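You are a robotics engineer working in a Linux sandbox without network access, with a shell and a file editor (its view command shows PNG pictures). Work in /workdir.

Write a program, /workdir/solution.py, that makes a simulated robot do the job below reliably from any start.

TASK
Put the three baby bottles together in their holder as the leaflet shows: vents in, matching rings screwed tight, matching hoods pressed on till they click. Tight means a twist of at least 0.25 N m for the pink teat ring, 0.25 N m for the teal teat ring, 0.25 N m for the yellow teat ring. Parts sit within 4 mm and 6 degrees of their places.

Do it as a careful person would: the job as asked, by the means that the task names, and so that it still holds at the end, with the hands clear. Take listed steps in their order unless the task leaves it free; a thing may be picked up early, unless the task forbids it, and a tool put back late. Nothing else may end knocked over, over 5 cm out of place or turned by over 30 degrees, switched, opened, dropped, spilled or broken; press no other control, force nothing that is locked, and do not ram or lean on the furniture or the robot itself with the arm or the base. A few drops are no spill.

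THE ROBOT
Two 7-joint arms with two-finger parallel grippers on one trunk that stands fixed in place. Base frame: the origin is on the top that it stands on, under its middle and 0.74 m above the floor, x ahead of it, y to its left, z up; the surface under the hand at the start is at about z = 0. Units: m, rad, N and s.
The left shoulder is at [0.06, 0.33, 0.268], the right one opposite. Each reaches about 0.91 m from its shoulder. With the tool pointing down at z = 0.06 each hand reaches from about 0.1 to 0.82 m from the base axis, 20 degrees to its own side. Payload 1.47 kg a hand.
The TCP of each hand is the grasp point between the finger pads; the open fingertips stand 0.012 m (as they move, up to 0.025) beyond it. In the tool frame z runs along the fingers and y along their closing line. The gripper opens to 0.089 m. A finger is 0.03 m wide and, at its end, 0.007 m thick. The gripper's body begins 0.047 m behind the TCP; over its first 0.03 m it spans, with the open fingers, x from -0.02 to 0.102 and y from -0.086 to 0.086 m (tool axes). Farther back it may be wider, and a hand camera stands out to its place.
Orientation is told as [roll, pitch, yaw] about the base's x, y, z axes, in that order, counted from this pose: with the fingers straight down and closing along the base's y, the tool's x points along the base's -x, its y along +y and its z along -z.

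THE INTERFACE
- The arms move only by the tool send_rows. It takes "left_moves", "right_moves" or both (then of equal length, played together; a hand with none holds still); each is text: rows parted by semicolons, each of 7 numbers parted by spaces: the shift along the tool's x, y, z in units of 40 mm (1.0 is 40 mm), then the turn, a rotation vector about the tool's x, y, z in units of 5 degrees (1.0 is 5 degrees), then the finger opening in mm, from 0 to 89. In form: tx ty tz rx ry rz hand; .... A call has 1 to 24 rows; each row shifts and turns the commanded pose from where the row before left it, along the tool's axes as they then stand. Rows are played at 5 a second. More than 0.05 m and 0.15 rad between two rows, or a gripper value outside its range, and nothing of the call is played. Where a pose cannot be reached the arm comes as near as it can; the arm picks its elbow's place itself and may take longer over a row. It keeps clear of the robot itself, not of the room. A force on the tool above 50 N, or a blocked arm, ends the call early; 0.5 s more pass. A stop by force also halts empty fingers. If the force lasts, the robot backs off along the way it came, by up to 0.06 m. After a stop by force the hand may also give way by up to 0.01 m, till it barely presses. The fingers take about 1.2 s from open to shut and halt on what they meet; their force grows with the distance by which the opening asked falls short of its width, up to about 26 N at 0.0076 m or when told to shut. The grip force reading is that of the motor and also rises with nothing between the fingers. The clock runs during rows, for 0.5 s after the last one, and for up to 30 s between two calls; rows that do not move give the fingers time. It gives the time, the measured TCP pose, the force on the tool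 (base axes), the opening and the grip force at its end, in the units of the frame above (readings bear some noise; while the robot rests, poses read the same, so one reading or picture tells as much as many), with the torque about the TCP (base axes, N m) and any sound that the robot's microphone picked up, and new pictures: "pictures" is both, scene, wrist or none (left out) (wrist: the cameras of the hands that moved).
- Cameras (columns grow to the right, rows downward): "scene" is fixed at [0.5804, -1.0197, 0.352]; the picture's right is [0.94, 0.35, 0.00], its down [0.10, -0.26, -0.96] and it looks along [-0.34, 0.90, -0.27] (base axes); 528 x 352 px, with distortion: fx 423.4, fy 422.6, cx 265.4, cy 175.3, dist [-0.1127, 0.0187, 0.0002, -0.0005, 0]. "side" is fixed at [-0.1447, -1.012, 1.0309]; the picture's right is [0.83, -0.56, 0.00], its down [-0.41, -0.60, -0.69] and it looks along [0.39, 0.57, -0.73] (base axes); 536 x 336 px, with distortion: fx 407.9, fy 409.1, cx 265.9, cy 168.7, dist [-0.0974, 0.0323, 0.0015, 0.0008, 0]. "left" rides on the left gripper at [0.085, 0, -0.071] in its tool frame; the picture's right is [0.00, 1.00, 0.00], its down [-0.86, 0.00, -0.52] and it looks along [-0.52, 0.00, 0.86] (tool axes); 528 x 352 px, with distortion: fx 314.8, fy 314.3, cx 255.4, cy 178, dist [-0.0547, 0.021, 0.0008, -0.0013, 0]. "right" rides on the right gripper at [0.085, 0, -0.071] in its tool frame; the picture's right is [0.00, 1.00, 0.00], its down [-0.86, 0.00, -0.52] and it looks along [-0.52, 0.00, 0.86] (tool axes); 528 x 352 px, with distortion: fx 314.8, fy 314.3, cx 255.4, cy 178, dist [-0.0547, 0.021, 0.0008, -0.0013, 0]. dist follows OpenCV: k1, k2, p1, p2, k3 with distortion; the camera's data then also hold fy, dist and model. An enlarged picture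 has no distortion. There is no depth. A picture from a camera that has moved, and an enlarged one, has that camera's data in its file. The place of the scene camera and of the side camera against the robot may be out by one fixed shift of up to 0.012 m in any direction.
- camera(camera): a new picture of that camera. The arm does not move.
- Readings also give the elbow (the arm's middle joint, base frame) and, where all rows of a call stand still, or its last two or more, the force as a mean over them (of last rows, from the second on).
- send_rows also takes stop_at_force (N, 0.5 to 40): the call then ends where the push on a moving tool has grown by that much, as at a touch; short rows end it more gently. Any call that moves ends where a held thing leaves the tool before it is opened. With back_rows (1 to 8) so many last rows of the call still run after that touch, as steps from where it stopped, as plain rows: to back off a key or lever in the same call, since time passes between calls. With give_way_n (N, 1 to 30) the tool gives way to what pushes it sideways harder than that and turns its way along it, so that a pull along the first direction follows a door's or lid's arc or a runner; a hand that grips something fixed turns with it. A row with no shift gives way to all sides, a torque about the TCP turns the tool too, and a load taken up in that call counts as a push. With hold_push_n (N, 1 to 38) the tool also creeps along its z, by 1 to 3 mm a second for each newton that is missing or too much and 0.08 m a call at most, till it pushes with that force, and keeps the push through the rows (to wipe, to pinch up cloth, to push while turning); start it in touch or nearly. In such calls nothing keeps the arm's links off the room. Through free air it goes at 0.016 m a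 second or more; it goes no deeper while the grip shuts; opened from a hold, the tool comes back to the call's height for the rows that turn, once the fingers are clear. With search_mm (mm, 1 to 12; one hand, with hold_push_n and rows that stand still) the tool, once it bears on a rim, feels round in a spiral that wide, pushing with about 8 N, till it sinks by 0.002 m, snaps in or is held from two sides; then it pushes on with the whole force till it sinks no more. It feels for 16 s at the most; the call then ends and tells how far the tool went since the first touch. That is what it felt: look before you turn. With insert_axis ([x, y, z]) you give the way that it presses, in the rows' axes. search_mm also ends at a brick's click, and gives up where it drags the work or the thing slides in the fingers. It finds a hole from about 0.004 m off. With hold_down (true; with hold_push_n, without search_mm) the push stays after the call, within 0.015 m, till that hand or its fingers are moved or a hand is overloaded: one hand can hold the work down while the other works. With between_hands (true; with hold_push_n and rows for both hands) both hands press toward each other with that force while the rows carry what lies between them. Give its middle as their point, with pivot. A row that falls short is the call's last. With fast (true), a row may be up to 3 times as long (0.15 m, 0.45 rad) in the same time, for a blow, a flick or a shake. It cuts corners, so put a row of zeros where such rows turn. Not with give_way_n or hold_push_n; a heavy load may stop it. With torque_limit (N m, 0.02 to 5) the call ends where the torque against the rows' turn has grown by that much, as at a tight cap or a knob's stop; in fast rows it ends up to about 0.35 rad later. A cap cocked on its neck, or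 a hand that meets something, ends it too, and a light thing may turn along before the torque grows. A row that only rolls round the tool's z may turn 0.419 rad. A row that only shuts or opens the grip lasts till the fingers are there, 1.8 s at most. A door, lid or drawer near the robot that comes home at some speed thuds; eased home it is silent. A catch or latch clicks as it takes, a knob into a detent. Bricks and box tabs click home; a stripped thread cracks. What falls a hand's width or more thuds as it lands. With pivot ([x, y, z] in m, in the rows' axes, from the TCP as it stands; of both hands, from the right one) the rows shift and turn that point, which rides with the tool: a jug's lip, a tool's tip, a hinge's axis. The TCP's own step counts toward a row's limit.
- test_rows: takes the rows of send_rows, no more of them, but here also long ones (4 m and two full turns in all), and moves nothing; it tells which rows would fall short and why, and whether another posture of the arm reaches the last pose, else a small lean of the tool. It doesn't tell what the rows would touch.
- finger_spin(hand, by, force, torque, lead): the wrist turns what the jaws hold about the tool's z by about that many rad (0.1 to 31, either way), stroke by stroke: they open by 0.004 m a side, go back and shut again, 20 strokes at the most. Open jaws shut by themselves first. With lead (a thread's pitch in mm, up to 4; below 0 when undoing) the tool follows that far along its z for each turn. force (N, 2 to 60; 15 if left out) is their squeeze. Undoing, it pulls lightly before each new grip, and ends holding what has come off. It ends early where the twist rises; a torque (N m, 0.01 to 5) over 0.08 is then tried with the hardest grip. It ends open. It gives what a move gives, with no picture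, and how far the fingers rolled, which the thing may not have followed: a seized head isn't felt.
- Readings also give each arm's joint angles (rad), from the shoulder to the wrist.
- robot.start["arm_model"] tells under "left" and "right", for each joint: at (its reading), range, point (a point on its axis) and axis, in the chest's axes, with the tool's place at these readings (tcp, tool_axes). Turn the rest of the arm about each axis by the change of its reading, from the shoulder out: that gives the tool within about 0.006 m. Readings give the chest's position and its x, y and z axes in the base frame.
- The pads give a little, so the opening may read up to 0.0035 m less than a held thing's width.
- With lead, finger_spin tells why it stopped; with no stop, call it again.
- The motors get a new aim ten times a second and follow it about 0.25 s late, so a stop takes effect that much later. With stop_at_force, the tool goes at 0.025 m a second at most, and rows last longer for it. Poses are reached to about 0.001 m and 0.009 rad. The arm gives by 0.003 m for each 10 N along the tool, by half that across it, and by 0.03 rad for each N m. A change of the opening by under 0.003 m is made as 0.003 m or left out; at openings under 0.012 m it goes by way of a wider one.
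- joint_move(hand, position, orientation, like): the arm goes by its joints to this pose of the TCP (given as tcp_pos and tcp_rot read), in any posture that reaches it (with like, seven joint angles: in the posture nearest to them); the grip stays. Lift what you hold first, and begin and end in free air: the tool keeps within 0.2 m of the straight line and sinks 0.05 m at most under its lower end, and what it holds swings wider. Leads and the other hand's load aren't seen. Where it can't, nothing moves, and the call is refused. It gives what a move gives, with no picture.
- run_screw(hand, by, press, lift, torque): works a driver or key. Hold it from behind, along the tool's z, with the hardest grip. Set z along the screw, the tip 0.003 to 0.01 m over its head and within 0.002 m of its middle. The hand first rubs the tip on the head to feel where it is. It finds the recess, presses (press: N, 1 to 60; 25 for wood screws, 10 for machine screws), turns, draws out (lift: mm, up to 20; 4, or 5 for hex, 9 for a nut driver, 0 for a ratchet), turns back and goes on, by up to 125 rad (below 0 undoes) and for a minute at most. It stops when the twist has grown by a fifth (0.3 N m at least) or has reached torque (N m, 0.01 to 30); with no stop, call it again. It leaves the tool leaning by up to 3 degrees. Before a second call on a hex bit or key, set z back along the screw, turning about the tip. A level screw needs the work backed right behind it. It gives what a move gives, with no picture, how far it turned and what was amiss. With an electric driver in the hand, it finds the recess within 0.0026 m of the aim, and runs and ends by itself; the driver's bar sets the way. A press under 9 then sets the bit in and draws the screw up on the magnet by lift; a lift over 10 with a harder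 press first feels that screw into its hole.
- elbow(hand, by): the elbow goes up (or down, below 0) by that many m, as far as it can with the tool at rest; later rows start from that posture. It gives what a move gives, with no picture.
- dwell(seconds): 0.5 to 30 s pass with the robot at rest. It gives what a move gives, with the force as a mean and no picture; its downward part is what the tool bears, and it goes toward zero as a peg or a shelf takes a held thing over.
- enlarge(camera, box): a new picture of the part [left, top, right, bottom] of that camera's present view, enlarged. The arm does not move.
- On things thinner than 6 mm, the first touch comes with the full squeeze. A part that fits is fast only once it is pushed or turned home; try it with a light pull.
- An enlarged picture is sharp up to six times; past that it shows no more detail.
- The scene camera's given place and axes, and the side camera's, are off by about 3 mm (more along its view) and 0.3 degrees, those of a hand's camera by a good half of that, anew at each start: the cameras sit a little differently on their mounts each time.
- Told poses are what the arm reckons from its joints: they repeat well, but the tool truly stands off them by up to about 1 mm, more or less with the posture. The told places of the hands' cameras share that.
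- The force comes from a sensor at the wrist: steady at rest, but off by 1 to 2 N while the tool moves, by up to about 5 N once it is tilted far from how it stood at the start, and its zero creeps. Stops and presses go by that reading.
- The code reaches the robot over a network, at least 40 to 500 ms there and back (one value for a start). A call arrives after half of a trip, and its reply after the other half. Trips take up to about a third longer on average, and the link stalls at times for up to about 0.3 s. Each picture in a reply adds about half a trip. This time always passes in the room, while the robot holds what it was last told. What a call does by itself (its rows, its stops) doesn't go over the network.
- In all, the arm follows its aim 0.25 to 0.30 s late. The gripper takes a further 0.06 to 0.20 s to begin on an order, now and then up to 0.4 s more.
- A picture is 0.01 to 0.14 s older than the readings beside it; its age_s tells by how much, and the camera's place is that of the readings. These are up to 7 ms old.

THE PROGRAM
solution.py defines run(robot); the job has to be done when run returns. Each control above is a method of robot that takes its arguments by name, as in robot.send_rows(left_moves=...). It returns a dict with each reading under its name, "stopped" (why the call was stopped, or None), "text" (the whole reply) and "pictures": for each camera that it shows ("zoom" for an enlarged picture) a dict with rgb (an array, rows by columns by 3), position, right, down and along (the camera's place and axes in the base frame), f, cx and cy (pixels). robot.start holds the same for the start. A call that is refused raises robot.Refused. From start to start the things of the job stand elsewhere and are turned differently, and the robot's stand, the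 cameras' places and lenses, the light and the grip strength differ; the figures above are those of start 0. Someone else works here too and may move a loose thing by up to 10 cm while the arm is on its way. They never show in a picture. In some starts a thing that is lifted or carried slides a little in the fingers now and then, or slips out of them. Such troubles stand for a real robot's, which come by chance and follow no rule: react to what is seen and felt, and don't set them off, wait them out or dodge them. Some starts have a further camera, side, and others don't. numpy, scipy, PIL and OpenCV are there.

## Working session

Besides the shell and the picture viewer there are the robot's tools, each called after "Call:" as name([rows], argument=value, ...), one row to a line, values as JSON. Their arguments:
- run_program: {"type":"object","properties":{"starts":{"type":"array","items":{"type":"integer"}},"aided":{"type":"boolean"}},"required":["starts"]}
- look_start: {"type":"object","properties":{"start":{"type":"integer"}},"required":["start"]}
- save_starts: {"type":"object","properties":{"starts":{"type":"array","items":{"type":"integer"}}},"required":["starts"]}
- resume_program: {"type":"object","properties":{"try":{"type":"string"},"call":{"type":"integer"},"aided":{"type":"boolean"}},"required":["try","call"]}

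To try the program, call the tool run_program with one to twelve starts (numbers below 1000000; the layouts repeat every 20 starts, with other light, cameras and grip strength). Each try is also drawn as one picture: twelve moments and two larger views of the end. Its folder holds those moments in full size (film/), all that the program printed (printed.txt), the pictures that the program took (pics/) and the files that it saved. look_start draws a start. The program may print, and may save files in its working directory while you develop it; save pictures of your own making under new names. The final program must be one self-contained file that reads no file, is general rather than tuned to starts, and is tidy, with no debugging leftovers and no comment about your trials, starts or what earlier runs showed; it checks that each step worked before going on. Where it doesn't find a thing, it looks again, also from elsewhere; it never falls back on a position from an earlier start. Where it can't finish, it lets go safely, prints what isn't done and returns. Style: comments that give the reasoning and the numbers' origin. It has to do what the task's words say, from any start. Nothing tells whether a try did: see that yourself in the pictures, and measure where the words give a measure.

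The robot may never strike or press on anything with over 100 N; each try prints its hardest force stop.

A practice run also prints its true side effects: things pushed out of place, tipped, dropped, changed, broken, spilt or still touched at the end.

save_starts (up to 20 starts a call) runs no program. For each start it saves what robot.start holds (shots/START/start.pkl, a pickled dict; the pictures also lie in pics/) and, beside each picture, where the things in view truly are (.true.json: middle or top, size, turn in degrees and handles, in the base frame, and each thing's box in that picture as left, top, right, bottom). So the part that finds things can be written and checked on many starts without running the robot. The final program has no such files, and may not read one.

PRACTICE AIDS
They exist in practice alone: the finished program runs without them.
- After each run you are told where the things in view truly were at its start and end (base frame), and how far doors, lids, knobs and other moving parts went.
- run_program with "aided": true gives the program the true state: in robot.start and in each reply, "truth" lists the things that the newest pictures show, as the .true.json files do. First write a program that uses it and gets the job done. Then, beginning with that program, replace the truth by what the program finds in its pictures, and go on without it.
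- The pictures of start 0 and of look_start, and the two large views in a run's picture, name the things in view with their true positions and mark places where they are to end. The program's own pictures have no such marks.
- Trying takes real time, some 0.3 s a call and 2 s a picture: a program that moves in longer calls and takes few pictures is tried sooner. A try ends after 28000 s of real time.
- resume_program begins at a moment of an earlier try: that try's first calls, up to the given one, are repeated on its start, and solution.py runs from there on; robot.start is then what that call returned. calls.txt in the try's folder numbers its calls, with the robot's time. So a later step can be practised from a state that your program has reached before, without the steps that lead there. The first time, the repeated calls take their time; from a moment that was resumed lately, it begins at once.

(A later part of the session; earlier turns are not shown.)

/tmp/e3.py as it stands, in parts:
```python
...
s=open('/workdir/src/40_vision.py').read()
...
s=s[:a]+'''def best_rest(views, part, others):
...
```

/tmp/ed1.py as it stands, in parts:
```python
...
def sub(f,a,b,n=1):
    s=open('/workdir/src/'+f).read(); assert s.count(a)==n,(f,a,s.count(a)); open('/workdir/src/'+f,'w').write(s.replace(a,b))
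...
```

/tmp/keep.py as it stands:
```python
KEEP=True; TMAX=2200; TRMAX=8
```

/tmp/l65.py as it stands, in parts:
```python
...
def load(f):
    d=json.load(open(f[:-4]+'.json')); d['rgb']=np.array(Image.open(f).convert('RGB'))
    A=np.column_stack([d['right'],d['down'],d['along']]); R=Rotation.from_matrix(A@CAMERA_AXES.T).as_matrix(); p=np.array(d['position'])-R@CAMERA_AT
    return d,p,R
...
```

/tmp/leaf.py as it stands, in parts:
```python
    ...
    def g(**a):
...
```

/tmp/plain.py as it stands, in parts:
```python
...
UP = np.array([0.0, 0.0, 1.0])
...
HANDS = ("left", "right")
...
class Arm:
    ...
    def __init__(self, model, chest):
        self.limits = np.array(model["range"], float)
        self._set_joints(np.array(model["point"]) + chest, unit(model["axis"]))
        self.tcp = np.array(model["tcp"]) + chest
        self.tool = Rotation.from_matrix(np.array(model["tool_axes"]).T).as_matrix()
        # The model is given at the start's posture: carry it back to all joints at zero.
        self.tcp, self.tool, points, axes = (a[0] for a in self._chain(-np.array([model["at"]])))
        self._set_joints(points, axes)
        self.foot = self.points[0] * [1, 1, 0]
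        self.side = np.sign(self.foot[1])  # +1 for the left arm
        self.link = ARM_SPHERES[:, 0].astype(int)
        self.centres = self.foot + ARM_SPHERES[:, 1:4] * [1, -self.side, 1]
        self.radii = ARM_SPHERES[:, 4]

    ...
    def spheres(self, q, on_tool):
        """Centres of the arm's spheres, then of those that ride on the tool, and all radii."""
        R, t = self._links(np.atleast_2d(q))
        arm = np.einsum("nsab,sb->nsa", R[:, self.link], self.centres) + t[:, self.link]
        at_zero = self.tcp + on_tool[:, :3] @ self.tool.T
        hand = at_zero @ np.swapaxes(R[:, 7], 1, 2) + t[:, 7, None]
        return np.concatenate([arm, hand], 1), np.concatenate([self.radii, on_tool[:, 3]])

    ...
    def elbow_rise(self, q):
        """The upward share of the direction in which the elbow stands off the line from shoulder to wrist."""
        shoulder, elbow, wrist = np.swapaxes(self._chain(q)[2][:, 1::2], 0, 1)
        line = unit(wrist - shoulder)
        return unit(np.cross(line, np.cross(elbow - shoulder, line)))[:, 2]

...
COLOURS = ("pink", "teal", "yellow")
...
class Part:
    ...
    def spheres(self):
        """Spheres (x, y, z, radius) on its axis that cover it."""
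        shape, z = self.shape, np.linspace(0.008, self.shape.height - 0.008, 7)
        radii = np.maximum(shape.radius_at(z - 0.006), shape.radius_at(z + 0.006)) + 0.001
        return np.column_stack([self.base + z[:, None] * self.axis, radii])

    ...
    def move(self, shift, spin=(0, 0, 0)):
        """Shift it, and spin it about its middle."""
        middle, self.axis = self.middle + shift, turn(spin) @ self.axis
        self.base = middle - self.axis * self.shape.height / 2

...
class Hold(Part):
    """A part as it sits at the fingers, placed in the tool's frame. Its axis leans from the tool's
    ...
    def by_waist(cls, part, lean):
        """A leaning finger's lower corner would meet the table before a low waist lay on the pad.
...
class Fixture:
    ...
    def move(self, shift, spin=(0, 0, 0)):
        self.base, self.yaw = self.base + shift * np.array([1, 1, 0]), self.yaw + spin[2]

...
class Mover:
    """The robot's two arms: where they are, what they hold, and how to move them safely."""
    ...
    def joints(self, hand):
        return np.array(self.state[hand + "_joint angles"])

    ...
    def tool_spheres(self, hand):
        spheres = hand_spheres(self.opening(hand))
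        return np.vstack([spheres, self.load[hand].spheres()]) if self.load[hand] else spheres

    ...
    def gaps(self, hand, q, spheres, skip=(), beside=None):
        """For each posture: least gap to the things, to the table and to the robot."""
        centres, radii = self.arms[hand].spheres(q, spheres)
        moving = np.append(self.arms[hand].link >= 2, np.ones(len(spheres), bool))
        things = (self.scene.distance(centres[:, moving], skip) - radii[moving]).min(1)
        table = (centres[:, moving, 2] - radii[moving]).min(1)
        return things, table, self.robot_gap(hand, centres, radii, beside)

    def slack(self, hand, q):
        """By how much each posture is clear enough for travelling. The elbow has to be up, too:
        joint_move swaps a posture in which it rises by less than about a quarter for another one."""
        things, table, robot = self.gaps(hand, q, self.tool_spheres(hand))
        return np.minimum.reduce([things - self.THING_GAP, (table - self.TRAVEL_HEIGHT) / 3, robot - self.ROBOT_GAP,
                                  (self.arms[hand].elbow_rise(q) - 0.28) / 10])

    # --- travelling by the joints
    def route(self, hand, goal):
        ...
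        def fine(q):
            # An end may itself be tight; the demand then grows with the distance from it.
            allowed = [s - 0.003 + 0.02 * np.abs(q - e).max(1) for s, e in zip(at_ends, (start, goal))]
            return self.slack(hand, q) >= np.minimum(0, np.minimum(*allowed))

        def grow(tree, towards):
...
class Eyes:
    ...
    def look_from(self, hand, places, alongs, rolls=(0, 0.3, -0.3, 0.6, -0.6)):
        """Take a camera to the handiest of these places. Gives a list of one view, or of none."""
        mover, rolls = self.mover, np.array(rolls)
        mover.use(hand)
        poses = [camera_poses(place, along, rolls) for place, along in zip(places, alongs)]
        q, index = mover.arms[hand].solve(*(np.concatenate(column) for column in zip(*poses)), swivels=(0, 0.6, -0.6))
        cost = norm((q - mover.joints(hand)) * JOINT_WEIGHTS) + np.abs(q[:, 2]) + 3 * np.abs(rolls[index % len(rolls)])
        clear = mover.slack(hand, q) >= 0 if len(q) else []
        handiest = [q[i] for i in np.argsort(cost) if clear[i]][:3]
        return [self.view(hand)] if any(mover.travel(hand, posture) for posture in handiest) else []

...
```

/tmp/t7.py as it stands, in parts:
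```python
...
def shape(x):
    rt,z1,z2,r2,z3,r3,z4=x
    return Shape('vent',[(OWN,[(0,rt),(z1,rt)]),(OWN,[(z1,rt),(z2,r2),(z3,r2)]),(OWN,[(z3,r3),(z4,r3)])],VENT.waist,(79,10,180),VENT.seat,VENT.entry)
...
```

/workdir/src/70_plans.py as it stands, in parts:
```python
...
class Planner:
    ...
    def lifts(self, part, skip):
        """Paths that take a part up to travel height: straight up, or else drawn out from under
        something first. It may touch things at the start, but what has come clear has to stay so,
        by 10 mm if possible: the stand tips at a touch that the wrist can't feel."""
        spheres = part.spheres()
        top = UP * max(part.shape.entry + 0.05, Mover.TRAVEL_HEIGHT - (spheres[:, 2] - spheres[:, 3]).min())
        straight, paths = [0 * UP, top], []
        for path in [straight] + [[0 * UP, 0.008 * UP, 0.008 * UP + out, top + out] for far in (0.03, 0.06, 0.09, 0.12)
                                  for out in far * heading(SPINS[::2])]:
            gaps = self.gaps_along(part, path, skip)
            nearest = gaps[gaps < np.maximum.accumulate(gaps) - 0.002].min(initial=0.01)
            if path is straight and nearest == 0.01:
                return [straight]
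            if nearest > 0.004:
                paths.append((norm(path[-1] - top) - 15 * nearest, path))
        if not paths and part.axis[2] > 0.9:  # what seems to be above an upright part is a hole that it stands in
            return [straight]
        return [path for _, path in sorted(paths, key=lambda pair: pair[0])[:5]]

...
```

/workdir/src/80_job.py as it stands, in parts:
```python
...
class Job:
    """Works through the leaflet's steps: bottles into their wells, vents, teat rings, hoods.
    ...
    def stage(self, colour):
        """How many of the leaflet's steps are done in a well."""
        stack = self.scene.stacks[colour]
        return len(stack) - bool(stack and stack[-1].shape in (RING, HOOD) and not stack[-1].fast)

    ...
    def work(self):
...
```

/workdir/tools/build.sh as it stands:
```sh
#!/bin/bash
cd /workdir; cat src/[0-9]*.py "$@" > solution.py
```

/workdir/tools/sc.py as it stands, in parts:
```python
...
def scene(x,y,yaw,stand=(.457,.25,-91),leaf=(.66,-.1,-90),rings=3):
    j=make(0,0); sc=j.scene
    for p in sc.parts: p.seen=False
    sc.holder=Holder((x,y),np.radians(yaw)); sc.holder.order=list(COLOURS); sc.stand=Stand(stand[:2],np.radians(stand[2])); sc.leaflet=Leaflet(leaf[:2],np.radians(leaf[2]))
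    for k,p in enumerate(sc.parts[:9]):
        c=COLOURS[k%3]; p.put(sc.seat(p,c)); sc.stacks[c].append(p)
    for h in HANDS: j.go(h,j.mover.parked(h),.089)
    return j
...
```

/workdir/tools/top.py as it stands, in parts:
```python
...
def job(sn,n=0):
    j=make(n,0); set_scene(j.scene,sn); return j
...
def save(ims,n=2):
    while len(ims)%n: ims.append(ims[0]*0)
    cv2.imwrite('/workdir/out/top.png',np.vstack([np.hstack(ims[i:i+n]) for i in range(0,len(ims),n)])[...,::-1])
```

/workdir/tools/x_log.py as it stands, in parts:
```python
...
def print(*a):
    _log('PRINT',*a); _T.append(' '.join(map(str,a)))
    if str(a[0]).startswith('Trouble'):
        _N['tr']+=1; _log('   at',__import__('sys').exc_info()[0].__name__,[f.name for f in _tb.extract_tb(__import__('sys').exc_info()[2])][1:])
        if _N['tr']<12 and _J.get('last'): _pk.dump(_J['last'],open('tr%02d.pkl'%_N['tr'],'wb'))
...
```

```bash
cd /workdir; cat /tmp/t10.py; cat tools/fake.py; cat > /tmp/e53.py <<'EOF'
import sys,re
sys.path.insert(0,'/tmp')
from ed1 import sub
sub('50_motion.py','''        """By how much each posture is clear enough for travelling. The elbow has to be up, too:
        joint_move swaps a posture in which it rises by less than about a quarter for another one."""
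        things, table, robot = self.gaps(hand, q, self.tool_spheres(hand))
        return np.minimum.reduce([things - self.THING_GAP, (table - self.TRAVEL_HEIGHT) / 3, robot - self.ROBOT_GAP,
                                  (self.arms[hand].elbow_rise(q) - 0.28) / 10])
''','''        """By how much each posture is clear enough for travelling: of the things, of the table and of
        the robot. Fourthly, the elbow has to be up: joint_move swaps a posture in which it rises by
        less than about a quarter for another one."""
        things, table, robot = self.gaps(hand, q, self.tool_spheres(hand))
        return np.column_stack([things - self.THING_GAP, (table - self.TRAVEL_HEIGHT) / 3, robot - self.ROBOT_GAP,
                                (self.arms[hand].elbow_rise(q) - 0.28) / 10])
''')
sub('50_motion.py','''            # An end may itself be tight; the demand then grows with the distance from it.
            allowed = [s - 0.003 + 0.02 * np.abs(q - e).max(1) for s, e in zip(at_ends, (start, goal))]
            return self.slack(hand, q) >= np.minimum(0, np.minimum(*allowed))
''','''            # An end may itself be tight in one respect; that demand then grows with the distance from it.
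            allowed = [s - 0.003 + 0.02 * np.abs(q - e).max(1)[:, None] for s, e in zip(at_ends, (start, goal))]
            return (self.slack(hand, q) >= np.minimum(0, np.minimum(*allowed))).all(1)
''')
sub('60_eyes.py','clear = mover.slack(hand, q) >= 0 if len(q) else []','clear = mover.slack(hand, q).min(1) >= 0 if len(q) else []')
sub('20_arms.py','''        self.limits = np.array(model["range"], float)
''','''        self.limits = np.array(model["range"], float)
        self.limits[3, 0] = 0.6  # the elbow is straight at 0.4; this keeps 3 mm of reach in hand
''')
EOF
python3 /tmp/e53.py; tools/build.sh; cp solution.py /tmp/plain.py; grep -n "slack" src/*.py
```

```text
import sys,glob; sys.path.insert(0,'/workdir/tools')
from top import *
F={}
for f in sorted(glob.glob('/workdir/runs/03*_start*/v001.pkl')):
    F[int(f.split('start')[1].split('/')[0])%20]=f
for seed in range(int(sys.argv[1]),int(sys.argv[2])):
  for L,f in sorted(F.items()):
    D=pickle.load(open(f,'rb')); j=job(D['scene'],L); g=np.random.default_rng(seed*100+L)
    for t in j.scene.parts: t.move(g.normal(size=3)*[.001,.001,0],[0,0,g.normal()*.02])
    j.scene.holder.move(g.normal(size=3)*.0007,[0,0,g.normal()*.005])
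    t=time.process_time(); j.work(); print(seed,L,'OK' if all(j.stage(c)==4 for c in COLOURS) else 'FAIL','%ds'%(time.process_time()-t),' '.join(j.o),flush=True)
"kinematic stand-in for the robot: no pictures, no physics"
import pickle,numpy as np,time
from scipy.spatial.transform import Rotation
class Fake:
    class Refused(Exception): pass
    def __init__(s,n,G):
        s.start=pickle.load(open(f'/workdir/shots/{n}/start.pkl','rb')); s.st={k:v for k,v in s.start.items() if k!='pictures'}; s.G=G; s.n=0
        s.arms={h:G['Arm'](s.start['arm_model'][h],np.array(s.start['chest position'])) for h in('left','right')}
    def set(s,h,q):
        p,R=s.arms[h].pose(np.array(q)); s.st=dict(s.st); s.st[h+'_joint angles']=list(q); s.st[h+'_tcp_pos']=p.tolist(); s.st[h+'_tcp_rot']=Rotation.from_matrix(R@s.G['TOOL_DOWN']).as_euler('xyz').tolist(); s.n+=1; return s.st
    def joint_move(s,hand,position,orientation,like): return s.set(hand,like)
    def camera(s,camera): return dict(pictures={camera:None},truth=[dict(name='vent stand',centre=[.42,.15,.05],yaw=-90)])
src/50_motion.py:138:    def slack(self, hand, q):
src/50_motion.py:151:        at_ends = self.slack(hand, np.array([start, goal]))
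src/50_motion.py:159:            return (self.slack(hand, q) >= np.minimum(0, np.minimum(*allowed))).all(1)
src/60_eyes.py:76:        clear = mover.slack(hand, q).min(1) >= 0 if len(q) else []
src/80_job.py:326:        is done in small steps. A stop also slackens the arm: the twist tells only after such a step."""
```

```bash
cd /workdir; cat > /tmp/t11.py <<'EOF'
import sys,glob; sys.path.insert(0,'/workdir/tools')
from top import *
F_={}
for f in sorted(glob.glob('/workdir/runs/03*_start*/v001.pkl')):
    F_[int(f.split('start')[1].split('/')[0])%20]=f
ST=[]
r0=Mover.route
def route(s,h,goal):
    t=time.process_time(); P=r0(s,h,goal); t=time.process_time()-t
    if P is None: ST.append((0,t,9,9,9,9))
    elif len(P)>1:
        q=np.vstack([np.linspace(a,b,40) for a,b in zip(P,P[1:])]); g=s.gaps(h,q,s.tool_spheres(h))
        ST.append((1,t,g[0].min(),min(g[0][0],g[0][-1]),g[2].min(),min(g[2][0],g[2][-1])))
    return P
Mover.route=route
seed=int(sys.argv[1])
for L,f in sorted(F_.items())[int(sys.argv[2])::int(sys.argv[3])]:
    D=pickle.load(open(f,'rb')); j=job(D['scene'],L); g=np.random.default_rng(seed*100+L); ST.clear()
    for t in j.scene.parts: t.move(g.normal(size=3)*[.001,.001,0],[0,0,g.normal()*.02])
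    j.scene.holder.move(g.normal(size=3)*.0007,[0,0,g.normal()*.005])
    t=time.process_time(); j.work(); A=np.array(ST); k=A[:,2].argmin(); k2=A[:,4].argmin()
    print(seed,L,'OK' if all(j.stage(c)==4 for c in COLOURS) else 'FAIL','%ds'%(time.process_time()-t),'routes %d fail %d %.0fs things %.3f (end %.3f) robot %.3f (end %.3f)'%(len(A),(A[:,0]==0).sum(),A[:,1].sum(),*A[k,2:4],*A[k2,4:6]),' '.join(o for o in j.o if o[0] in'!PRS' or 'TABLE' in o),flush=True)
EOF
export OMP_NUM_THREADS=1; (python3 /tmp/t11.py 0 0 2 > /tmp/t11a.txt 2>&1 &); (python3 /tmp/t11.py 0 1 2 > /tmp/t11b.txt 2>&1 &); sleep 570; cat /tmp/t11a.txt /tmp/t11b.txt | cut -c1-230
```

```text
0 0 OK 83s routes 44 fail 1 18s things 0.004 (end 0.004) robot 0.018 (end 0.018) >TABLEL-87/0.2 S2.00 S2.00 S2.00
0 2 OK 78s routes 45 fail 1 9s things 0.004 (end 0.004) robot 0.017 (end 0.017) S2.00 S2.00 S2.00
0 4 OK 63s routes 43 fail 0 1s things 0.004 (end 0.004) robot 0.030 (end 0.030) S2.00 S2.00 S2.00
0 6 OK 67s routes 40 fail 0 6s things 0.004 (end 0.004) robot 0.025 (end 0.062) S2.00 S2.00 S2.00
0 8 OK 78s routes 41 fail 1 19s things 0.004 (end 0.004) robot 0.028 (end 0.040) S2.00 S2.00 S1.75
0 10 OK 101s routes 46 fail 2 26s things 0.004 (end 0.004) robot 0.025 (end 0.062) >TABLER-110/1.9 S2.00 S2.00 S1.75
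0 1 OK 78s routes 42 fail 0 1s things 0.004 (end 0.004) robot 0.038 (end 0.038) >TABLEL-72/0.4 S2.00 S2.00 S2.00
0 3 OK 102s routes 50 fail 3 33s things 0.004 (end 0.004) robot 0.026 (end 0.058) >TABLER-110/0.5 S2.00 S2.00 S2.00
0 5 OK 94s routes 51 fail 3 25s things 0.004 (end 0.004) robot 0.017 (end 0.017) >TABLEL-72/0.1 S2.00 S2.00 S1.75
0 7 OK 76s routes 44 fail 1 10s things 0.004 (end 0.004) robot 0.040 (end 0.047) S2.00 S2.00 S2.00
0 9 OK 85s routes 41 fail 0 7s things 0.003 (end 0.004) robot 0.026 (end 0.062) S2.00 S2.00 S2.00
0 11 OK 60s routes 43 fail 0 1s things 0.004 (end 0.004) robot 0.025 (end 0.065) >TABLEL-87/0.7 S2.00 S2.00 S2.00
```

```bash
cd /workdir; export OMP_NUM_THREADS=1; sleep 200; cat /tmp/t11a.txt /tmp/t11b.txt | cut -c1-230 | awk '$2>11'; cat > /tmp/t12.py <<'EOF'
import sys,glob; sys.path.insert(0,'/workdir/tools')
from top import *
import traceback
r0=Mover.route
def route(s,h,goal):
    t=time.process_time(); P=r0(s,h,goal); t=time.process_time()-t
    e=s.gaps(h,np.array([s.joints(h),goal]),s.tool_spheres(h))
    if P is None or e[0].min()<.02:
        m=P and s.gaps(h,np.vstack([np.linspace(a,b,40) for a,b in zip(P,P[1:])]),s.tool_spheres(h))[0].min()
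        print(h,'ok' if P else 'NONE',[f.name for f in traceback.extract_stack()][3:-2],np.round(e,3).tolist(),m,s.load[h],s.joints(h).round(2),goal.round(2),flush=True)
    return P
Mover.route=route
D=pickle.load(open('/workdir/runs/040_start65/v001.pkl','rb')); j=job(D['scene'],5); j.work(); print(j.o)
EOF
python3 /tmp/t12.py
```

```text
0 12 OK 85s routes 38 fail 0 5s things 0.004 (end 0.004) robot 0.019 (end 0.019) S2.00 S2.00 S0.50
0 14 OK 74s routes 46 fail 1 15s things 0.003 (end 0.004) robot 0.031 (end 0.031) S2.00 S2.00 S2.00
0 16 OK 53s routes 42 fail 0 1s things 0.004 (end 0.004) robot 0.027 (end 0.027) S2.00 S2.00 S2.00
0 18 OK 62s routes 39 fail 0 1s things 0.004 (end 0.004) robot 0.025 (end 0.025) S2.00 S2.00 S2.00
0 13 OK 124s routes 45 fail 1 14s things 0.003 (end 0.004) robot 0.026 (end 0.045) >TABLER-87/0.1 S2.00 S2.00 S1.75
0 15 OK 71s routes 44 fail 1 7s things 0.004 (end 0.004) robot 0.026 (end 0.055) >TABLEL-87/0.2 S2.00 S2.00 S2.00
right NONE ['screw', 'take_places'] [[0.094, 0.044], [0.213, 0.14], [0.146, 0.035]] None None [-1.35 -0.35  0.    2.05  0.    1.44  0.1 ] [ 1.62  0.31  0.1   1.93 -0.6   1.81 -0.51]
left NONE ['screw', 'take_places'] [[0.094, 0.052], [0.213, 0.213], [0.031, 0.035]] None None [-1.35 -0.35  0.    2.05  0.    1.44  1.42] [ 1.13 -0.14  0.    2.16 -0.    1.12  1.42]
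right NONE ['screw', 'take_places'] [[0.08, 0.074], [0.213, 0.14], [0.018, 0.043]] None None [-1.35 -0.35  0.    2.05  0.    1.44 -0.32] [-0.22  0.15 -0.1   2.14  0.4   1.84  0.33]
right ok ['deliver', 'put', 'reach'] [[0.093, 0.004], [0.14, 0.178], [0.105, 0.157]] 0.004200001847743988 pink hood [-0.56 -0.83  0.    2.83 -0.    1.15 -0.06] [ 0.98 -0.49  0.    2.51 -0.    1.12 -0.09]
right ok ['deliver', 'put', 'reach'] [[0.088, 0.004], [0.14, 0.178], [0.169, 0.13]] 0.004200001847743988 teal hood [-0.68 -0.25 -0.    2.42 -0.    0.97  0.08] [ 0.79 -0.76  0.    2.68 -0.    1.22 -0.28]
right ok ['deliver', 'put', 'reach'] [[0.051, 0.004], [0.14, 0.178], [0.045, 0.085]] 0.0038969010531902312 yellow hood [ 0.89 -0.87  0.48  2.78  0.03  1.58  2.42] [ 0.95 -0.72  0.01  2.66 -0.39  1.54  2.32]
['b:L0/0.1', '>L0/0.0', 'b:L0/0.2', '>L0/0.1', 'b:L15/0.4', '>L15/0.3', 'v:L-60/0.4', '>L-60/1.2', 'v:L-50/0.5', '>L-50/0.9', 'v:L-72/0.2', '>TABLEL-72/0.1', 'v:R-50/0.6', '>R-50/0.8', 't:R-30/0.9', '>R-30/0.4', 'S2.00', 't:R0/0.1', '>R0/0.1', 'S2.00', 't:R0/0.1', '>R0/0.3', 'S1.75', 'h:R0/0.4', '>R0/0.1', 'h:R0/0.1', '>R0/0.1', 'h:R30/0.9', '>R30/0.4']
```

```bash
cd /workdir; cat /tmp/t11b.txt | tail -2 | cut -c1-200; cat > /tmp/e54.py <<'EOF'
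import sys,re
sys.path.insert(0,'/tmp')
from ed1 import sub
sub('70_plans.py','''        top = UP * max(part.shape.entry + 0.05, Mover.TRAVEL_HEIGHT - (spheres[:, 2] - spheres[:, 3]).min())
''','''        # It takes 95 mm to get a hood's spheres a travelling gap above the teat.
        top = UP * max(part.shape.entry + 0.05, 0.095, Mover.TRAVEL_HEIGHT - (spheres[:, 2] - spheres[:, 3]).min())
''')
EOF
python3 /tmp/e54.py; tools/build.sh; cp solution.py /tmp/plain.py; export OMP_NUM_THREADS=1; pkill -f t11.py; (python3 /tmp/t11.py 1 0 2 > /tmp/t11a.txt 2>&1 &); (python3 /tmp/t11.py 1 1 2 > /tmp/t11b.txt 2>&1 &)
for s in 63 79 70 66 73 62; do echo -n "$s: "; awk '{printf "%s", substr($4,1,1)=="c" ? "C" : substr($4,1,1)}' runs/039_start$s/calls.txt; echo; done
```

```text
0 17 OK 67s routes 45 fail 0 3s things 0.004 (end 0.004) robot 0.025 (end 0.062) S2.00 S2.00 S2.00
0 19 OK 90s routes 51 fail 2 18s things 0.004 (end 0.004) robot 0.030 (end 0.032) >TABLEL-72/0.2 PUSHL72/1.0 >TABLEL-87/0.6 S2.00 S2.00 S1.75
63: jjjCjCjCjCjCjjjCjCjCjCjCjjjjCjCjjsjjsCsCssssjsCsCsssssCsjsCsCssssjsCsCssssssssssCsjsCsCssssjsCsCsssssCsjsCsCssssjjjjsCsCsssssCsjsCsCssssjjjsCsCsssssCjjjsjjsCsCssssjjjjjsCsCsssssCsjjsCsCssssjjjjjsCsCsssssCjjjjsjjsCsCssssjjsCsCsssssssssssssCssjjsCsCssssCsCssssssssssssssssssssssssssssssssssssssssssssssssjjsjjsCsCssjCjCjCjCjCjjjCjCjCjCjCjjsjsCsCssjCjCjCjCjCjjjCjCjCjCjCjjsjsCsCssssjsCsCsssssssssssCssjjjjjsCsCssssCsCsssssssssssssssssssssssssssssssssssssssssssssjjjjjjjsjjsCsCssssjjsCsCssssssssssssCjjssjjjjjjsCsCssssCsCssssssssssssssssssssssssssssssssssssssssssssssjjjsjsCsCssssjsCsCsssssCsjsCsCssssssssssssssssjjsjsCsCssssjsCsCsssssCsjsCsCsssssssssssssssjsCsCssssjjsCsCsssssCsjsCsCsssssssssssssjCjCjCjCjCjjjCjCjCjCjCjj
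79: jjCjCjCjCjCjjjCjCjCjCjCjCjjsjsCsCssssjsCsCsssssCsjsCsCssssjsCsCsssssCsjsCsCssssjsCsCsssssCsjjsCsCssssjjjjsCsCsssssCjjsjjsCsCssssjsCsCsssssCsjsCsCssssjjjjjsCsCsssssCjjjsjsCsCssssssjCjCjCjCjCjjjCjCjCjCjCjjsjsCsCssssjsCsCsssssCjjsjjsCsCssssjjjjjjsCsCsssssCsjsCsCssjCjCjCjCjCjjjCjCjCjCjCjjsjsCsCssssjsCsCsssssssssssCssjjjsCsCssssCsCssssssssssssssssssssssssssssssssssssssssssssjjsjsCsCssssjsCsCssssssssssCjjssjjjjsCsCssssCsCsssssssssssssssssssssssssssssssssssssssssssssssjjsjsCsCssssjjjjjsCsCssssssssssssCssjjsCsCssssCsCssssssssssssssssssssssssssssssssssssssssssssjjsjsCsCssssjsCsCsssssCsjsCsCsssssssssssssssjsCsCssssjjsCsCsssssCsjsCsCssssssssssssssssssjsCsCssssjsCsCsssssCsjsCsCsssssssssssssjCjCjCjCjCjjjCjCjCjCjCjj
70: jjjjCjCjCjCjCjjjCjCjCjCjCjCsjsCsCssssjjjjsCsCsssssCsjjsCsCssssjsCsCssssssssssCsjsCsCssssjsCsCsssssCsjsCsCssssjsCsCsssssCsjsCsCssssjjjjsCsCsssssCjjsjjsCsCssssjjjjjsCsCsssssCsjsCsCssssjjjjsCsCsssssCjjsjsCsCssjCjCjCjCjCjjjCjCjCjCjCjjsjsCsCssssjjsCsCssssssssssssCjjssjjjjjjsCsCssssCsCssssssssssssssssssssssssssssssssssssssssssjjjjjjsjsCsCssssjsCsCssssssssssssCssjjjjsCsCssssCsCssssssssssssssssssssssssssssssssssssssssssssssjjjjjsjjjsCsCssssjsCsCssssssssssssssCssjjsCsCssssCsCssssssssssssssssssssssssssssssssssssssssssssssssssssssjjsjjsCsCssssjsCsCsssssCsjsCsCsssssssssssssssssssjsCsCssssjsCsCsssssCsjsCsCssssssssssssssjsCsCssssjjjsCsCsssssCsjsCsCsssssssssssssjCjCjCjCjCjjjCjCjCjCjCjj
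66: jjCjCjCjCjCjjjCjCjCjCjCjCjjjCjjCjCjCjCjCjjjCjjjCjjCjCjCjCjCjjCjjsjjsCsCssssjsCsCsssssCsjsCsCssssjsCsCsssssCsjsCsCssssjsCsCsssssCsjsCsCssssjjjjsCsCsssssCjjsjjjsCsCssssjjjjsCsCsssssCjjsjjsCsCssssjjjjsCsCsssssCjjjsjsCsCssssjsCsCssssssssssssCjjssjjjjjsCsCssssCsCssssssssssssssssssssssssssssssssssssssssssssssjjjjjsjsCsCssjCjCjCjCjCjjjCjCjCjCjCjjsjsCsCssssjsCsCssssssssssCssjjjjjsCsCssssCsCsssssssssssssssssssssssssssssssssssssssssssssjjjjjsjsCsCssssjsCsCsssssssssCjssjjjsCsCssssCsCsssssssssssssssssssssssssssssssssssssssssssssssjjsjjsCsCssssjsCsCsssssCsjsCsCsssssssssssssssjsCsCssssjsCsCsssssCsjsCsCsssssssssssssssssjsCsCssssjsCsCsssssCsjsCsCssssssssssssssjCjCjCjCjCjjjCjCjCjCjCjj
73: jjCjCjCjCjCjjjCjCjCjCjCjCjjsjjsCsCssssjsCsCsssssCsjsCsCssssjjsCsCsjsCsCsssssCjCjCjCjCjCjjjCjCjCjCjCsjsCsCssssjsCsCsssssCjjsjjsCsCssssjsCsCsssssCsjjsCsCssssjjjjsCsCsssssCjjsjjsCsCssssjjjsCsCsssssCsjjsCsCssssssjsCsCsssssCsjjsCsCssssjjjjjsCsCsssssCsjsCsCssssjsCsCsssssssssssCjjssjjjjjjjsCsCssssCsCssssssssssssssssssssssssssssssssssssssssssjjjjjjsjsCsCssssjsCsCssssssssssCssjjjjsCsCssssCsCssssssssssssssssssssssssssssssssssssssssssssjjjjjsjjjsCsCssssjjsCsCssssssssssssssCssjjsCsCssssCsCssssssssssssssssssssssssssssssssssssssssssssssssssssjsjjsCsCssssjsCsCsssssCsjsCsCsssssssssssssssssjjsjsCsCssssjsCsCsssssCsjsCsCsssssssssssssssjsCsCssssjsCsCsssssCsjsCsCssssssssssssssssssjCjCjCjCjCjjjCjCjCjCjCjj
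62: jjjCjCjCjCjCjjjCjCjCjCjCsjsCsCssssjsCsCsssssCsjsCsCssssjsCsCssssssssssCsjsCsCssssjsCsCsssssCsjsCsCssssjjCjCjCjCjCjjjCjCjCjCjCsjsCsCssssssjjjjjsCsCsssssCjjsjjjsCsCssssjjssjjsCsCsssssCjjsjjsCsCsssssjjCjCjCjCjCjjjCjCjCjCjCjjsjjsCsCssssjjjsCsCsssssCsjsCsCssssjsCsCssssssssssssCjjssjjjjjjsCsCssssCsCsssssssssssssssssssssssssssssssssssssssssssssssjjsjjsCsCssssjsCsCsssssssssssCjssjjjsCsCssssCsCsssssssssssssssssssssssssssssssssssssssssssssssjjsjjsCsCssssjsCsCssssssssssssCjssjjjjsCsCssssCsCssssssssssssssssssssssssssssssssssssssssssssssssjjjsjsCsCssssjsCsCsssssCsjsCsCsssssssssssssssssjsCsCssssjsCsCsssssCsjsCsCssssssssssssssssssjsCsCssssjsCsCsssssssssssssCsjsCsCsssssssssssssssssjCjCjCjCjCjjjCjCjCjCjCjj
```

```bash
cd /workdir; cat > /tmp/nw.py <<'EOF'
import glob,re,sys
from PIL import Image,ImageDraw
T=[]
for s in sys.argv[1:]:
    d='runs/'+s; S=''.join('C' if l.split()[3]=='camera' else l.split()[3][0] for l in open(d+'/calls.txt'))
    P=sorted((f for f in glob.glob(d+'/pics/*.png') if not f.split('/')[-1].startswith('000')),key=lambda f:int(f.split('/')[-1].split('_')[0]))
    for m in re.finditer('sCsCssj+CjC',S):
        k=S[:m.start()].count('C'); print(P[k],P[k+1])
        for f in P[k:k+2]:
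            im=Image.open(f).convert('RGB').resize((320,213)); ImageDraw.Draw(im).text((2,2),f[5:],fill=(255,255,0)); T.append(im)
o=Image.new('RGB',(1280,213*((len(T)+3)//4)))
for k,t in enumerate(T): o.paste(t,(320*(k%4),213*(k//4)))
o.save('/tmp/nw.png')
EOF
python3 /tmp/nw.py 039_start63 039_start79 039_start70 039_start66
```

```text
runs/039_start63/pics/351_right.png runs/039_start63/pics/353_right.png
runs/039_start63/pics/385_right.png runs/039_start63/pics/387_right.png
runs/039_start79/pics/293_right.png runs/039_start79/pics/295_right.png
runs/039_start70/pics/237_right.png runs/039_start70/pics/240_right.png
runs/039_start66/pics/352_right.png runs/039_start66/pics/354_right.png
```

View /tmp/nw.png

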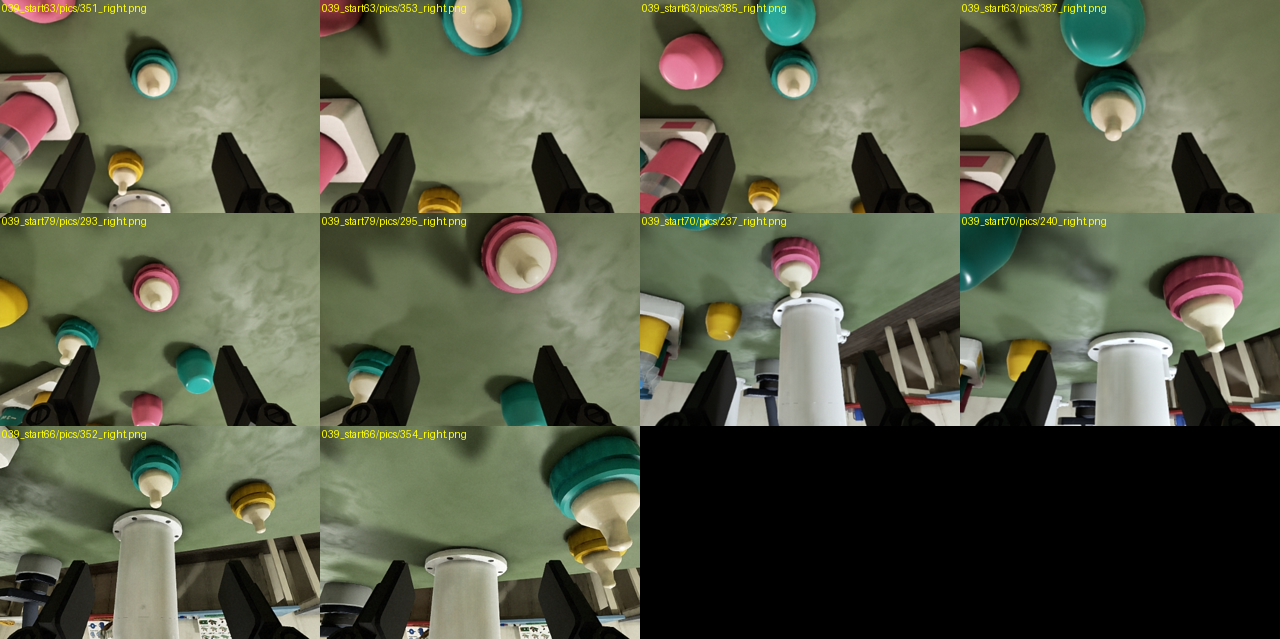

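```bash
cd /workdir; sleep 560; cat /tmp/t11a.txt /tmp/t11b.txt | cut -c1-200; cat tools/x_model0.py | cut -c1-200
```

```text
1 0 OK 70s routes 44 fail 1 13s things 0.028 (end 0.029) robot 0.019 (end 0.019) >TABLEL-87/0.2 S2.00 S2.00 S2.00
1 2 OK 66s routes 42 fail 0 6s things 0.026 (end 0.026) robot 0.018 (end 0.018) S2.00 S2.00 S2.00
1 4 OK 54s routes 41 fail 0 1s things 0.023 (end 0.023) robot 0.026 (end 0.032) S2.00 S2.00 S2.00
1 6 OK 67s routes 44 fail 1 13s things 0.026 (end 0.026) robot 0.025 (end 0.027) S2.00 S2.00 S2.00
1 8 OK 73s routes 41 fail 1 19s things 0.020 (end 0.020) robot 0.025 (end 0.062) S2.00 S2.00 S1.75
1 10 OK 92s routes 46 fail 2 20s things 0.024 (end 0.024) robot 0.025 (end 0.044) >TABLER-110/1.9 S2.00 S2.00 S1.75
1 12 OK 85s routes 38 fail 0 2s things 0.029 (end 0.029) robot 0.020 (end 0.020) S2.00 S2.00 S0.50
1 14 OK 70s routes 46 fail 1 13s things 0.026 (end 0.077) robot 0.027 (end 0.038) S2.00 S2.00 S2.00
1 1 OK 62s routes 40 fail 0 1s things 0.013 (end 0.013) robot 0.034 (end 0.077) S2.00 S2.00 S2.00
1 3 OK 74s routes 44 fail 1 12s things 0.026 (end 0.052) robot 0.028 (end 0.061) >TABLER-110/0.5 S2.00 S2.00 S2.00
1 5 OK 83s routes 51 fail 3 22s things 0.022 (end 0.022) robot 0.016 (end 0.016) >TABLEL-72/0.1 S2.00 S2.00 S1.75
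1 7 OK 70s routes 44 fail 1 10s things 0.026 (end 0.052) robot 0.033 (end 0.074) S2.00 S2.00 S2.00
1 9 OK 76s routes 41 fail 0 4s things 0.024 (end 0.029) robot 0.025 (end 0.062) S2.00 S2.00 S2.00
1 11 OK 63s routes 43 fail 0 1s things 0.023 (end 0.023) robot 0.035 (end 0.035) >TABLEL-87/0.7 S2.00 S2.00 S2.00
1 13 OK 142s routes 46 fail 2 26s things 0.026 (end 0.059) robot 0.019 (end 0.020) >TABLER-87/0.1 S2.00 S2.00 S1.75
MODEL0={'left': {'at': [0.52098, 0.16755, 0.19164, 1.73259, -0.03368, 1.24564, -2.4206], 'range': [[-3.05433, 3.05433], [-2.02458, 2.05949], [-3.05433, 3.05433], [-0.05236, 3.15905], [-3.05433, 3.0543
```

```bash
cd /workdir; sleep 330; cat /tmp/t11a.txt /tmp/t11b.txt | awk '$2>11' | cut -c1-200; pgrep -f t11.py; cat > /tmp/mk65.py <<'EOF'
import pickle,glob,numpy as np
for f in sorted(glob.glob('/workdir/runs/040_start65/v*.pkl')):
    D=pickle.load(open(f,'rb'))
    if D['state']['t']>1033: break
sn=D['scene']; print(f,D['load'],sn['stacks'])
def L(x):
    if isinstance(x,np.ndarray): return x.tolist()
    if isinstance(x,(list,tuple)): return [L(y) for y in x]
    if isinstance(x,dict): return {k:L(v) for k,v in x.items()}
    if isinstance(x,np.generic): return x.item()
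    return x
open('/tmp/res65.py','w').write('''
_SN=%r
_MOUNTS=%r
_IDX=%d
_init=Job.__init__
def _i(self,robot):
    _init(self,robot); sc=self.scene
    for p,(b,a,s,r,f) in zip(sc.parts,_SN['parts']): p.base,p.axis,p.seen,p.resting,p.fast=np.array(b),np.array(a),s,r,f
    sc.holder,sc.stand,sc.leaflet=[K(*x) for x,K in zip(_SN['fix'],(Holder,Stand,Leaflet))]
    sc.holder.order=_SN['order']; sc.stacks={c:[sc.parts[i] for i in s] for c,s in _SN['stacks'].items()}
    for h in HANDS: self.eyes.mounts[h][:]=_MOUNTS[h]
    self.eyes.calibrated=True; self.doubt=False
    self.mover.load['right']=Hold.by_waist(sc.parts[_IDX],0.0); self.mover.asked['right']=0
Job.__init__=_i
'''%(L(sn),L(D['mounts']),D['load'][0]))
EOF
python3 /tmp/mk65.py; tools/build.sh tools/x_log.py /tmp/keep.py tools/x_model0.py /tmp/res65.py
```

```text
1 12 OK 85s routes 38 fail 0 2s things 0.029 (end 0.029) robot 0.020 (end 0.020) S2.00 S2.00 S0.50
1 14 OK 70s routes 46 fail 1 13s things 0.026 (end 0.077) robot 0.027 (end 0.038) S2.00 S2.00 S2.00
1 16 OK 53s routes 42 fail 0 1s things 0.026 (end 0.029) robot 0.025 (end 0.043) S2.00 S2.00 S2.00
1 18 OK 65s routes 39 fail 0 1s things 0.029 (end 0.029) robot 0.022 (end 0.022) S2.00 S2.00 S2.00
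1 13 OK 142s routes 46 fail 2 26s things 0.026 (end 0.059) robot 0.019 (end 0.020) >TABLER-87/0.1 S2.00 S2.00 S1.75
1 15 OK 73s routes 44 fail 1 7s things 0.026 (end 0.074) robot 0.026 (end 0.055) >TABLEL-87/0.2 S2.00 S2.00 S2.00
1 17 OK 65s routes 45 fail 0 2s things 0.019 (end 0.019) robot 0.027 (end 0.033) S2.00 S2.00 S2.00
1 19 OK 75s routes 47 fail 0 4s things 0.028 (end 0.038) robot 0.029 (end 0.031) >TABLEL-72/0.2 PUSHL72/1.3 >TABLEL-87/0.8 S2.00 S2.00 S1.75
/workdir/runs/040_start65/v072.pkl (10, np.float64(0.0), 0.016, 0.0575, array([-0.        ,  0.        ,  0.02583164]), array([ 0.,  0., -1.])) {'pink': [0, 3, 6, 9], 'teal': [1, 4, 7], 'yellow': [2, 5, 8]}
```

Call:
resume_program(try="039_start65", call=551, aided=true)

```text
start 65: the program ran to its end; ended at 1242 s after 125 calls; force stops 0; side effects: none; picture: runs/041_start65/film.png
truly, at the start (base frame, m): bottle holder middle [0.243, -0.146, 0.016], turned -89.0 degrees; pink bottle middle [0.126, -0.07, 0.059], turned -7.0 degrees; vent tube middle [0.394, -0.057, 0.013], turned -34.0 degrees; teal bottle middle [0.329, 0.35, 0.059], turned 161.0 degrees; vent tube middle [0.214, 0.166, 0.013], turned -11.0 degrees; yellow bottle middle [0.031, 0.109, 0.059], turned -173.0 degrees; vent tube middle [0.475, -0.025, 0.013], turned -5.0 degrees; pink teat ring middle [0.088, -0.431, 0.031], turned -138.0 degrees; pink bottle hood middle [0.261, -0.458, 0.026], turned -81.0 degrees; teal teat ring middle [0.438, -0.315, 0.031], turned -55.0 degrees; teal bottle hood middle [0.354, -0.571, 0.026], turned 59.0 degrees; yellow teat ring middle [0.427, -0.42, 0.031], turned -108.0 degrees; yellow bottle hood middle [0.127, -0.208, 0.026], turned -135.0 degrees; vent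 stand middle [0.376, 0.108, 0.052], turned -93.0 degrees; leaflet middle [0.625, -0.078, 0.133], turned -85.0 degrees
truly, at the end (base frame, m): bottle holder middle [0.244, -0.146, 0.016], turned -89.0 degrees; pink bottle middle [0.243, -0.06, 0.067], turned 22.0 degrees; vent tube middle [0.243, -0.061, 0.083], turned -114.0 degrees; teal bottle middle [0.244, -0.146, 0.067], turned 84.0 degrees; vent tube middle [0.244, -0.145, 0.083], turned -68.0 degrees; yellow bottle middle [0.246, -0.233, 0.067], turned -11.0 degrees; vent tube middle [0.246, -0.233, 0.083], turned -165.0 degrees; pink teat ring middle [0.243, -0.06, 0.143], turned 174.0 degrees; pink bottle hood middle [0.243, -0.06, 0.155], turned 6.0 degrees; teal teat ring middle [0.244, -0.146, 0.143], turned 160.0 degrees; teal bottle hood middle [0.244, -0.146, 0.155], turned 159.0 degrees; yellow teat ring middle [0.246, -0.233, 0.143], turned 125.0 degrees; yellow bottle hood middle [0.246, -0.233, 0.155], turned 163.0 degrees
t=1242 cpu=37 calls=125 pics=28 the teal hood is a little off. | All three bottles are put together.
```

```bash
cd /workdir; head -50 runs/041_start65/log.txt | cut -c1-220
```

```text
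1034.8     2 #0 put right teal hood lean 0 cost 0.0 at [ 0.2437 -0.1478  0.1558] teal
1036.3     2 #2     rows r 1  [0.2437, -0.1477, 0.2511] F [-0.4, 0.0, -0.2] Tz 0.01 op 0.0508  
1037.3     2 #3    load teal hood moved [ -0.2   0.3 -11.3] 1.2 deg sup 0.63 err [-0.1  0.2  0.3] tilt 1/0
1037.3     2 #3    look 1 teal teat ring moved [0.8 1.3 0. ] ev 0.46/0.54 edge 127/150 err [ 0.5 -0.5  0.8] tilt 0/0
1037.3     2 #3 PRINT Trouble: the teal hood is a little off.
1037.3     2 #3    at Replan ['step', 'deliver', 'g', 'put', 'corrected']
1037.3     2 #4     rows r 1  [0.2438, -0.1477, 0.2512] F [-0.4, 0.1, -0.5] Tz 0.01 op 0.0508  
1038.9     5 #4 put right teal hood lean 0 cost 0.1 at [ 0.4151 -0.1246  0.0245] 
1043.0     5 #6     rows r 1  [0.4149, -0.1247, 0.1765] F [-0.1, 0.3, -0.1] Tz 0.03 op 0.0508  
1044.0     5 #7    load teal hood moved [ 0.2  0.1 -0.2] 0.8 deg sup 0.63 err [ 0.9 -0.1  0.9] tilt 1/1
1044.0     5 #8     rows r 6  [0.4147, -0.1246, 0.0462] F [-0.3, 0.4, 0.2] Tz 0.02 op 0.0508  
1046.3     5 #9    load teal hood moved [ 0.1  0.1 -0.1] 0.3 deg sup 0.63 err [ 0.9 -0.   0.7] tilt 0/0
1046.3     5 #10     rows r 1  [0.4147, -0.1247, 0.0465] F [-0.2, 0.3, 0.0] Tz 0.02 op 0.0508  
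1047.7     5 #11     rows r 2 {'stop_at_force': 3} [0.4147, -0.1243, 0.0238] F [-0.2, 0.4, 0.9] Tz 0.0 op 0.0512 stopped in row 2 (right hand): the force on the tool changed by as much as was asked; the commanded pose no
1049.7     5 #12     rows r 1  [0.4148, -0.1243, 0.0238] F [-0.3, 0.5, 0.1] Tz 0.01 op 0.0772  
1051.3     5 #13     rows r 3  [0.4137, -0.1256, 0.0888] F [-0.2, 0.3, -0.3] Tz 0.0 op 0.0772  
1052.6     5 #14     rows r 3  [0.4135, -0.1257, 0.1562] F [-0.1, 0.1, -0.4] Tz 0.01 op 0.0772  
1054.0     5 #15    look 4 teal hood moved [-4.   1.2  0.1] ev 0.93/0.92 edge 91/91 err [ 0.   0.2 -0.1] tilt 0/0
1054.0    12 #15 pick right teal hood lean -15 cost 0.5 at [ 0.4139 -0.1221  0.0286] 
1054.0    12 #16     rows r 1  [0.4136, -0.1256, 0.1559] F [0.0, 0.2, -0.3] Tz 0.02 op 0.0772  
1064.5    12 #18 approach right teal hood lean -15 cost 0.5 at [ 0.4139 -0.1221  0.0286]
1064.5    12 #19     rows r 1  [0.436, -0.1087, 0.1596] F [-0.2, 0.2, 0.1] Tz 0.03 op 0.0772  
1065.5    13 #20    look 5 teal hood moved [-0.3 -0.4  0.1] ev 0.70/0.74 edge 79/96 err [-0.3 -0.2 -0.1] tilt 0/0
1065.5    13 #21     rows r 3  [0.4279, -0.1142, 0.0912] F [-0.1, 0.2, 0.1] Tz 0.01 op 0.0772  
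1068.4    14 #22    look 6 teal hood moved [ 0.2 -0.1  0.1] ev 0.65/0.67 edge 94/130 err [-0.1 -0.3  0. ] tilt 0/0
1068.4    14 #23     rows r 1  [0.4264, -0.1144, 0.0867] F [0.0, 0.2, -0.1] Tz 0.02 op 0.0772  
1071.0    14 #24     rows r 3 {'stop_at_force': 5} [0.4134, -0.1225, 0.0288] F [-0.3, 0.1, -0.2] Tz 0.01 op 0.0772  
1074.1    14 #25     rows r 1  [0.4134, -0.1227, 0.0293] F [-0.3, 0.3, 0.0] Tz 0.02 op 0.0515  
1076.2    14 #26     rows r 7  [0.4129, -0.123, 0.1906] F [-0.1, 0.1, -0.2] Tz 0.0 op 0.0515  
1078.3    15 #26 put right teal hood lean -15 cost 0.5 at [ 0.2461 -0.1436  0.1585] teal
1080.6    15 #28     rows r 1  [0.246, -0.1435, 0.2537] F [-0.2, 0.1, -0.1] Tz 0.0 op 0.0515  
1081.5    15 #29    load teal hood moved [0.5 0.6 0.1] 0.7 deg sup 0.65 err [ 0.1 -0.2  0.8] tilt 1/0
1081.5    15 #29    look 7 teal teat ring moved [0.1 0.2 0. ] ev 0.42/0.55 edge 127/160 err [ 0.6 -0.3  0.8] tilt 0/0
1081.5    15 #30     rows r 3  [0.2455, -0.1436, 0.1905] F [-0.4, 0.2, -0.2] Tz 0.03 op 0.0573  
1084.0    15 #31    load teal hood moved [-0.3 -0.  -0.3] 0.6 deg sup 0.59 err [-0.5 -0.6 -0.1] tilt 1/1
1084.0    15 #31    look 8 teal teat ring moved [-0.   0.1  0. ] ev 0.23/0.41 edge 107/121 err [ 0.5 -0.3  0.8] tilt 0/0
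1084.0    15 #32     rows r 1  [0.2455, -0.1437, 0.1904] F [-0.3, 0.2, -0.2] Tz 0.02 op 0.0577  
1085.6    16 #33     rows r 2 {'stop_at_force': 3} [0.2456, -0.1436, 0.1582] F [-0.1, 0.4, 0.7] Tz 0.01 op 0.0577 stopped in row 2 (right hand): the force on the tool changed by as much as was asked; the commanded pose n
1088.1    16 #34     rows r 1  [0.2456, -0.1437, 0.1582] F [-0.2, 0.2, 0.0] Tz 0.02 op 0.0775  
1089.6    16 #35     rows r 3  [0.2539, -0.1285, 0.2206] F [-0.4, 0.1, -0.3] Tz 0.02 op 0.0775  
1091.0    16 #36     rows r 2  [0.2555, -0.1252, 0.2507] F [0.0, 0.3, -0.3] Tz 0.0 op 0.0775  
1092.1    16 #37    look 9 teal hood moved [-0.1  0.   0. ] ev 0.83/0.75 edge 81/112 err [-0.6 -0.2 -0.3] tilt 0/0
1092.1    19 #37 click teal hood
1092.1    19 #38     rows r 1  [0.2556, -0.1251, 0.2504] F [-0.3, 0.2, -0.2] Tz 0.01 op 0.0124  
1099.4    19 #39 approach right teal hood lean 0 cost 0.6 at [ 0.2444 -0.1462  0.2114]
1099.4    19 #40     rows r 1  [0.2444, -0.1463, 0.3064] F [-0.3, 0.2, 0.2] Tz 0.02 op 0.0124  
1100.3    19 #41    look 10 teal hood moved [-0.5 -0.2  0. ] ev 0.81/0.78 edge 62/84 err [-1.1 -0.4 -0.3] tilt 0/0
1100.3    19 #42     rows r 2  [0.2444, -0.1463, 0.2762] F [-0.2, 0.2, -0.3] Tz 0.0 op 0.0124  
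1102.0    19 #43    look 11 teal hood moved [-0.   0.2  0. ] ev 0.76/0.75 edge 69/95 err [-1.1 -0.3 -0.3] tilt 0/0
1102.0    19 #44     rows r 1  [0.2443, -0.1465, 0.2712] F [-0.2, -0.1, -0.1] Tz 0.0 op 0.0124  
```

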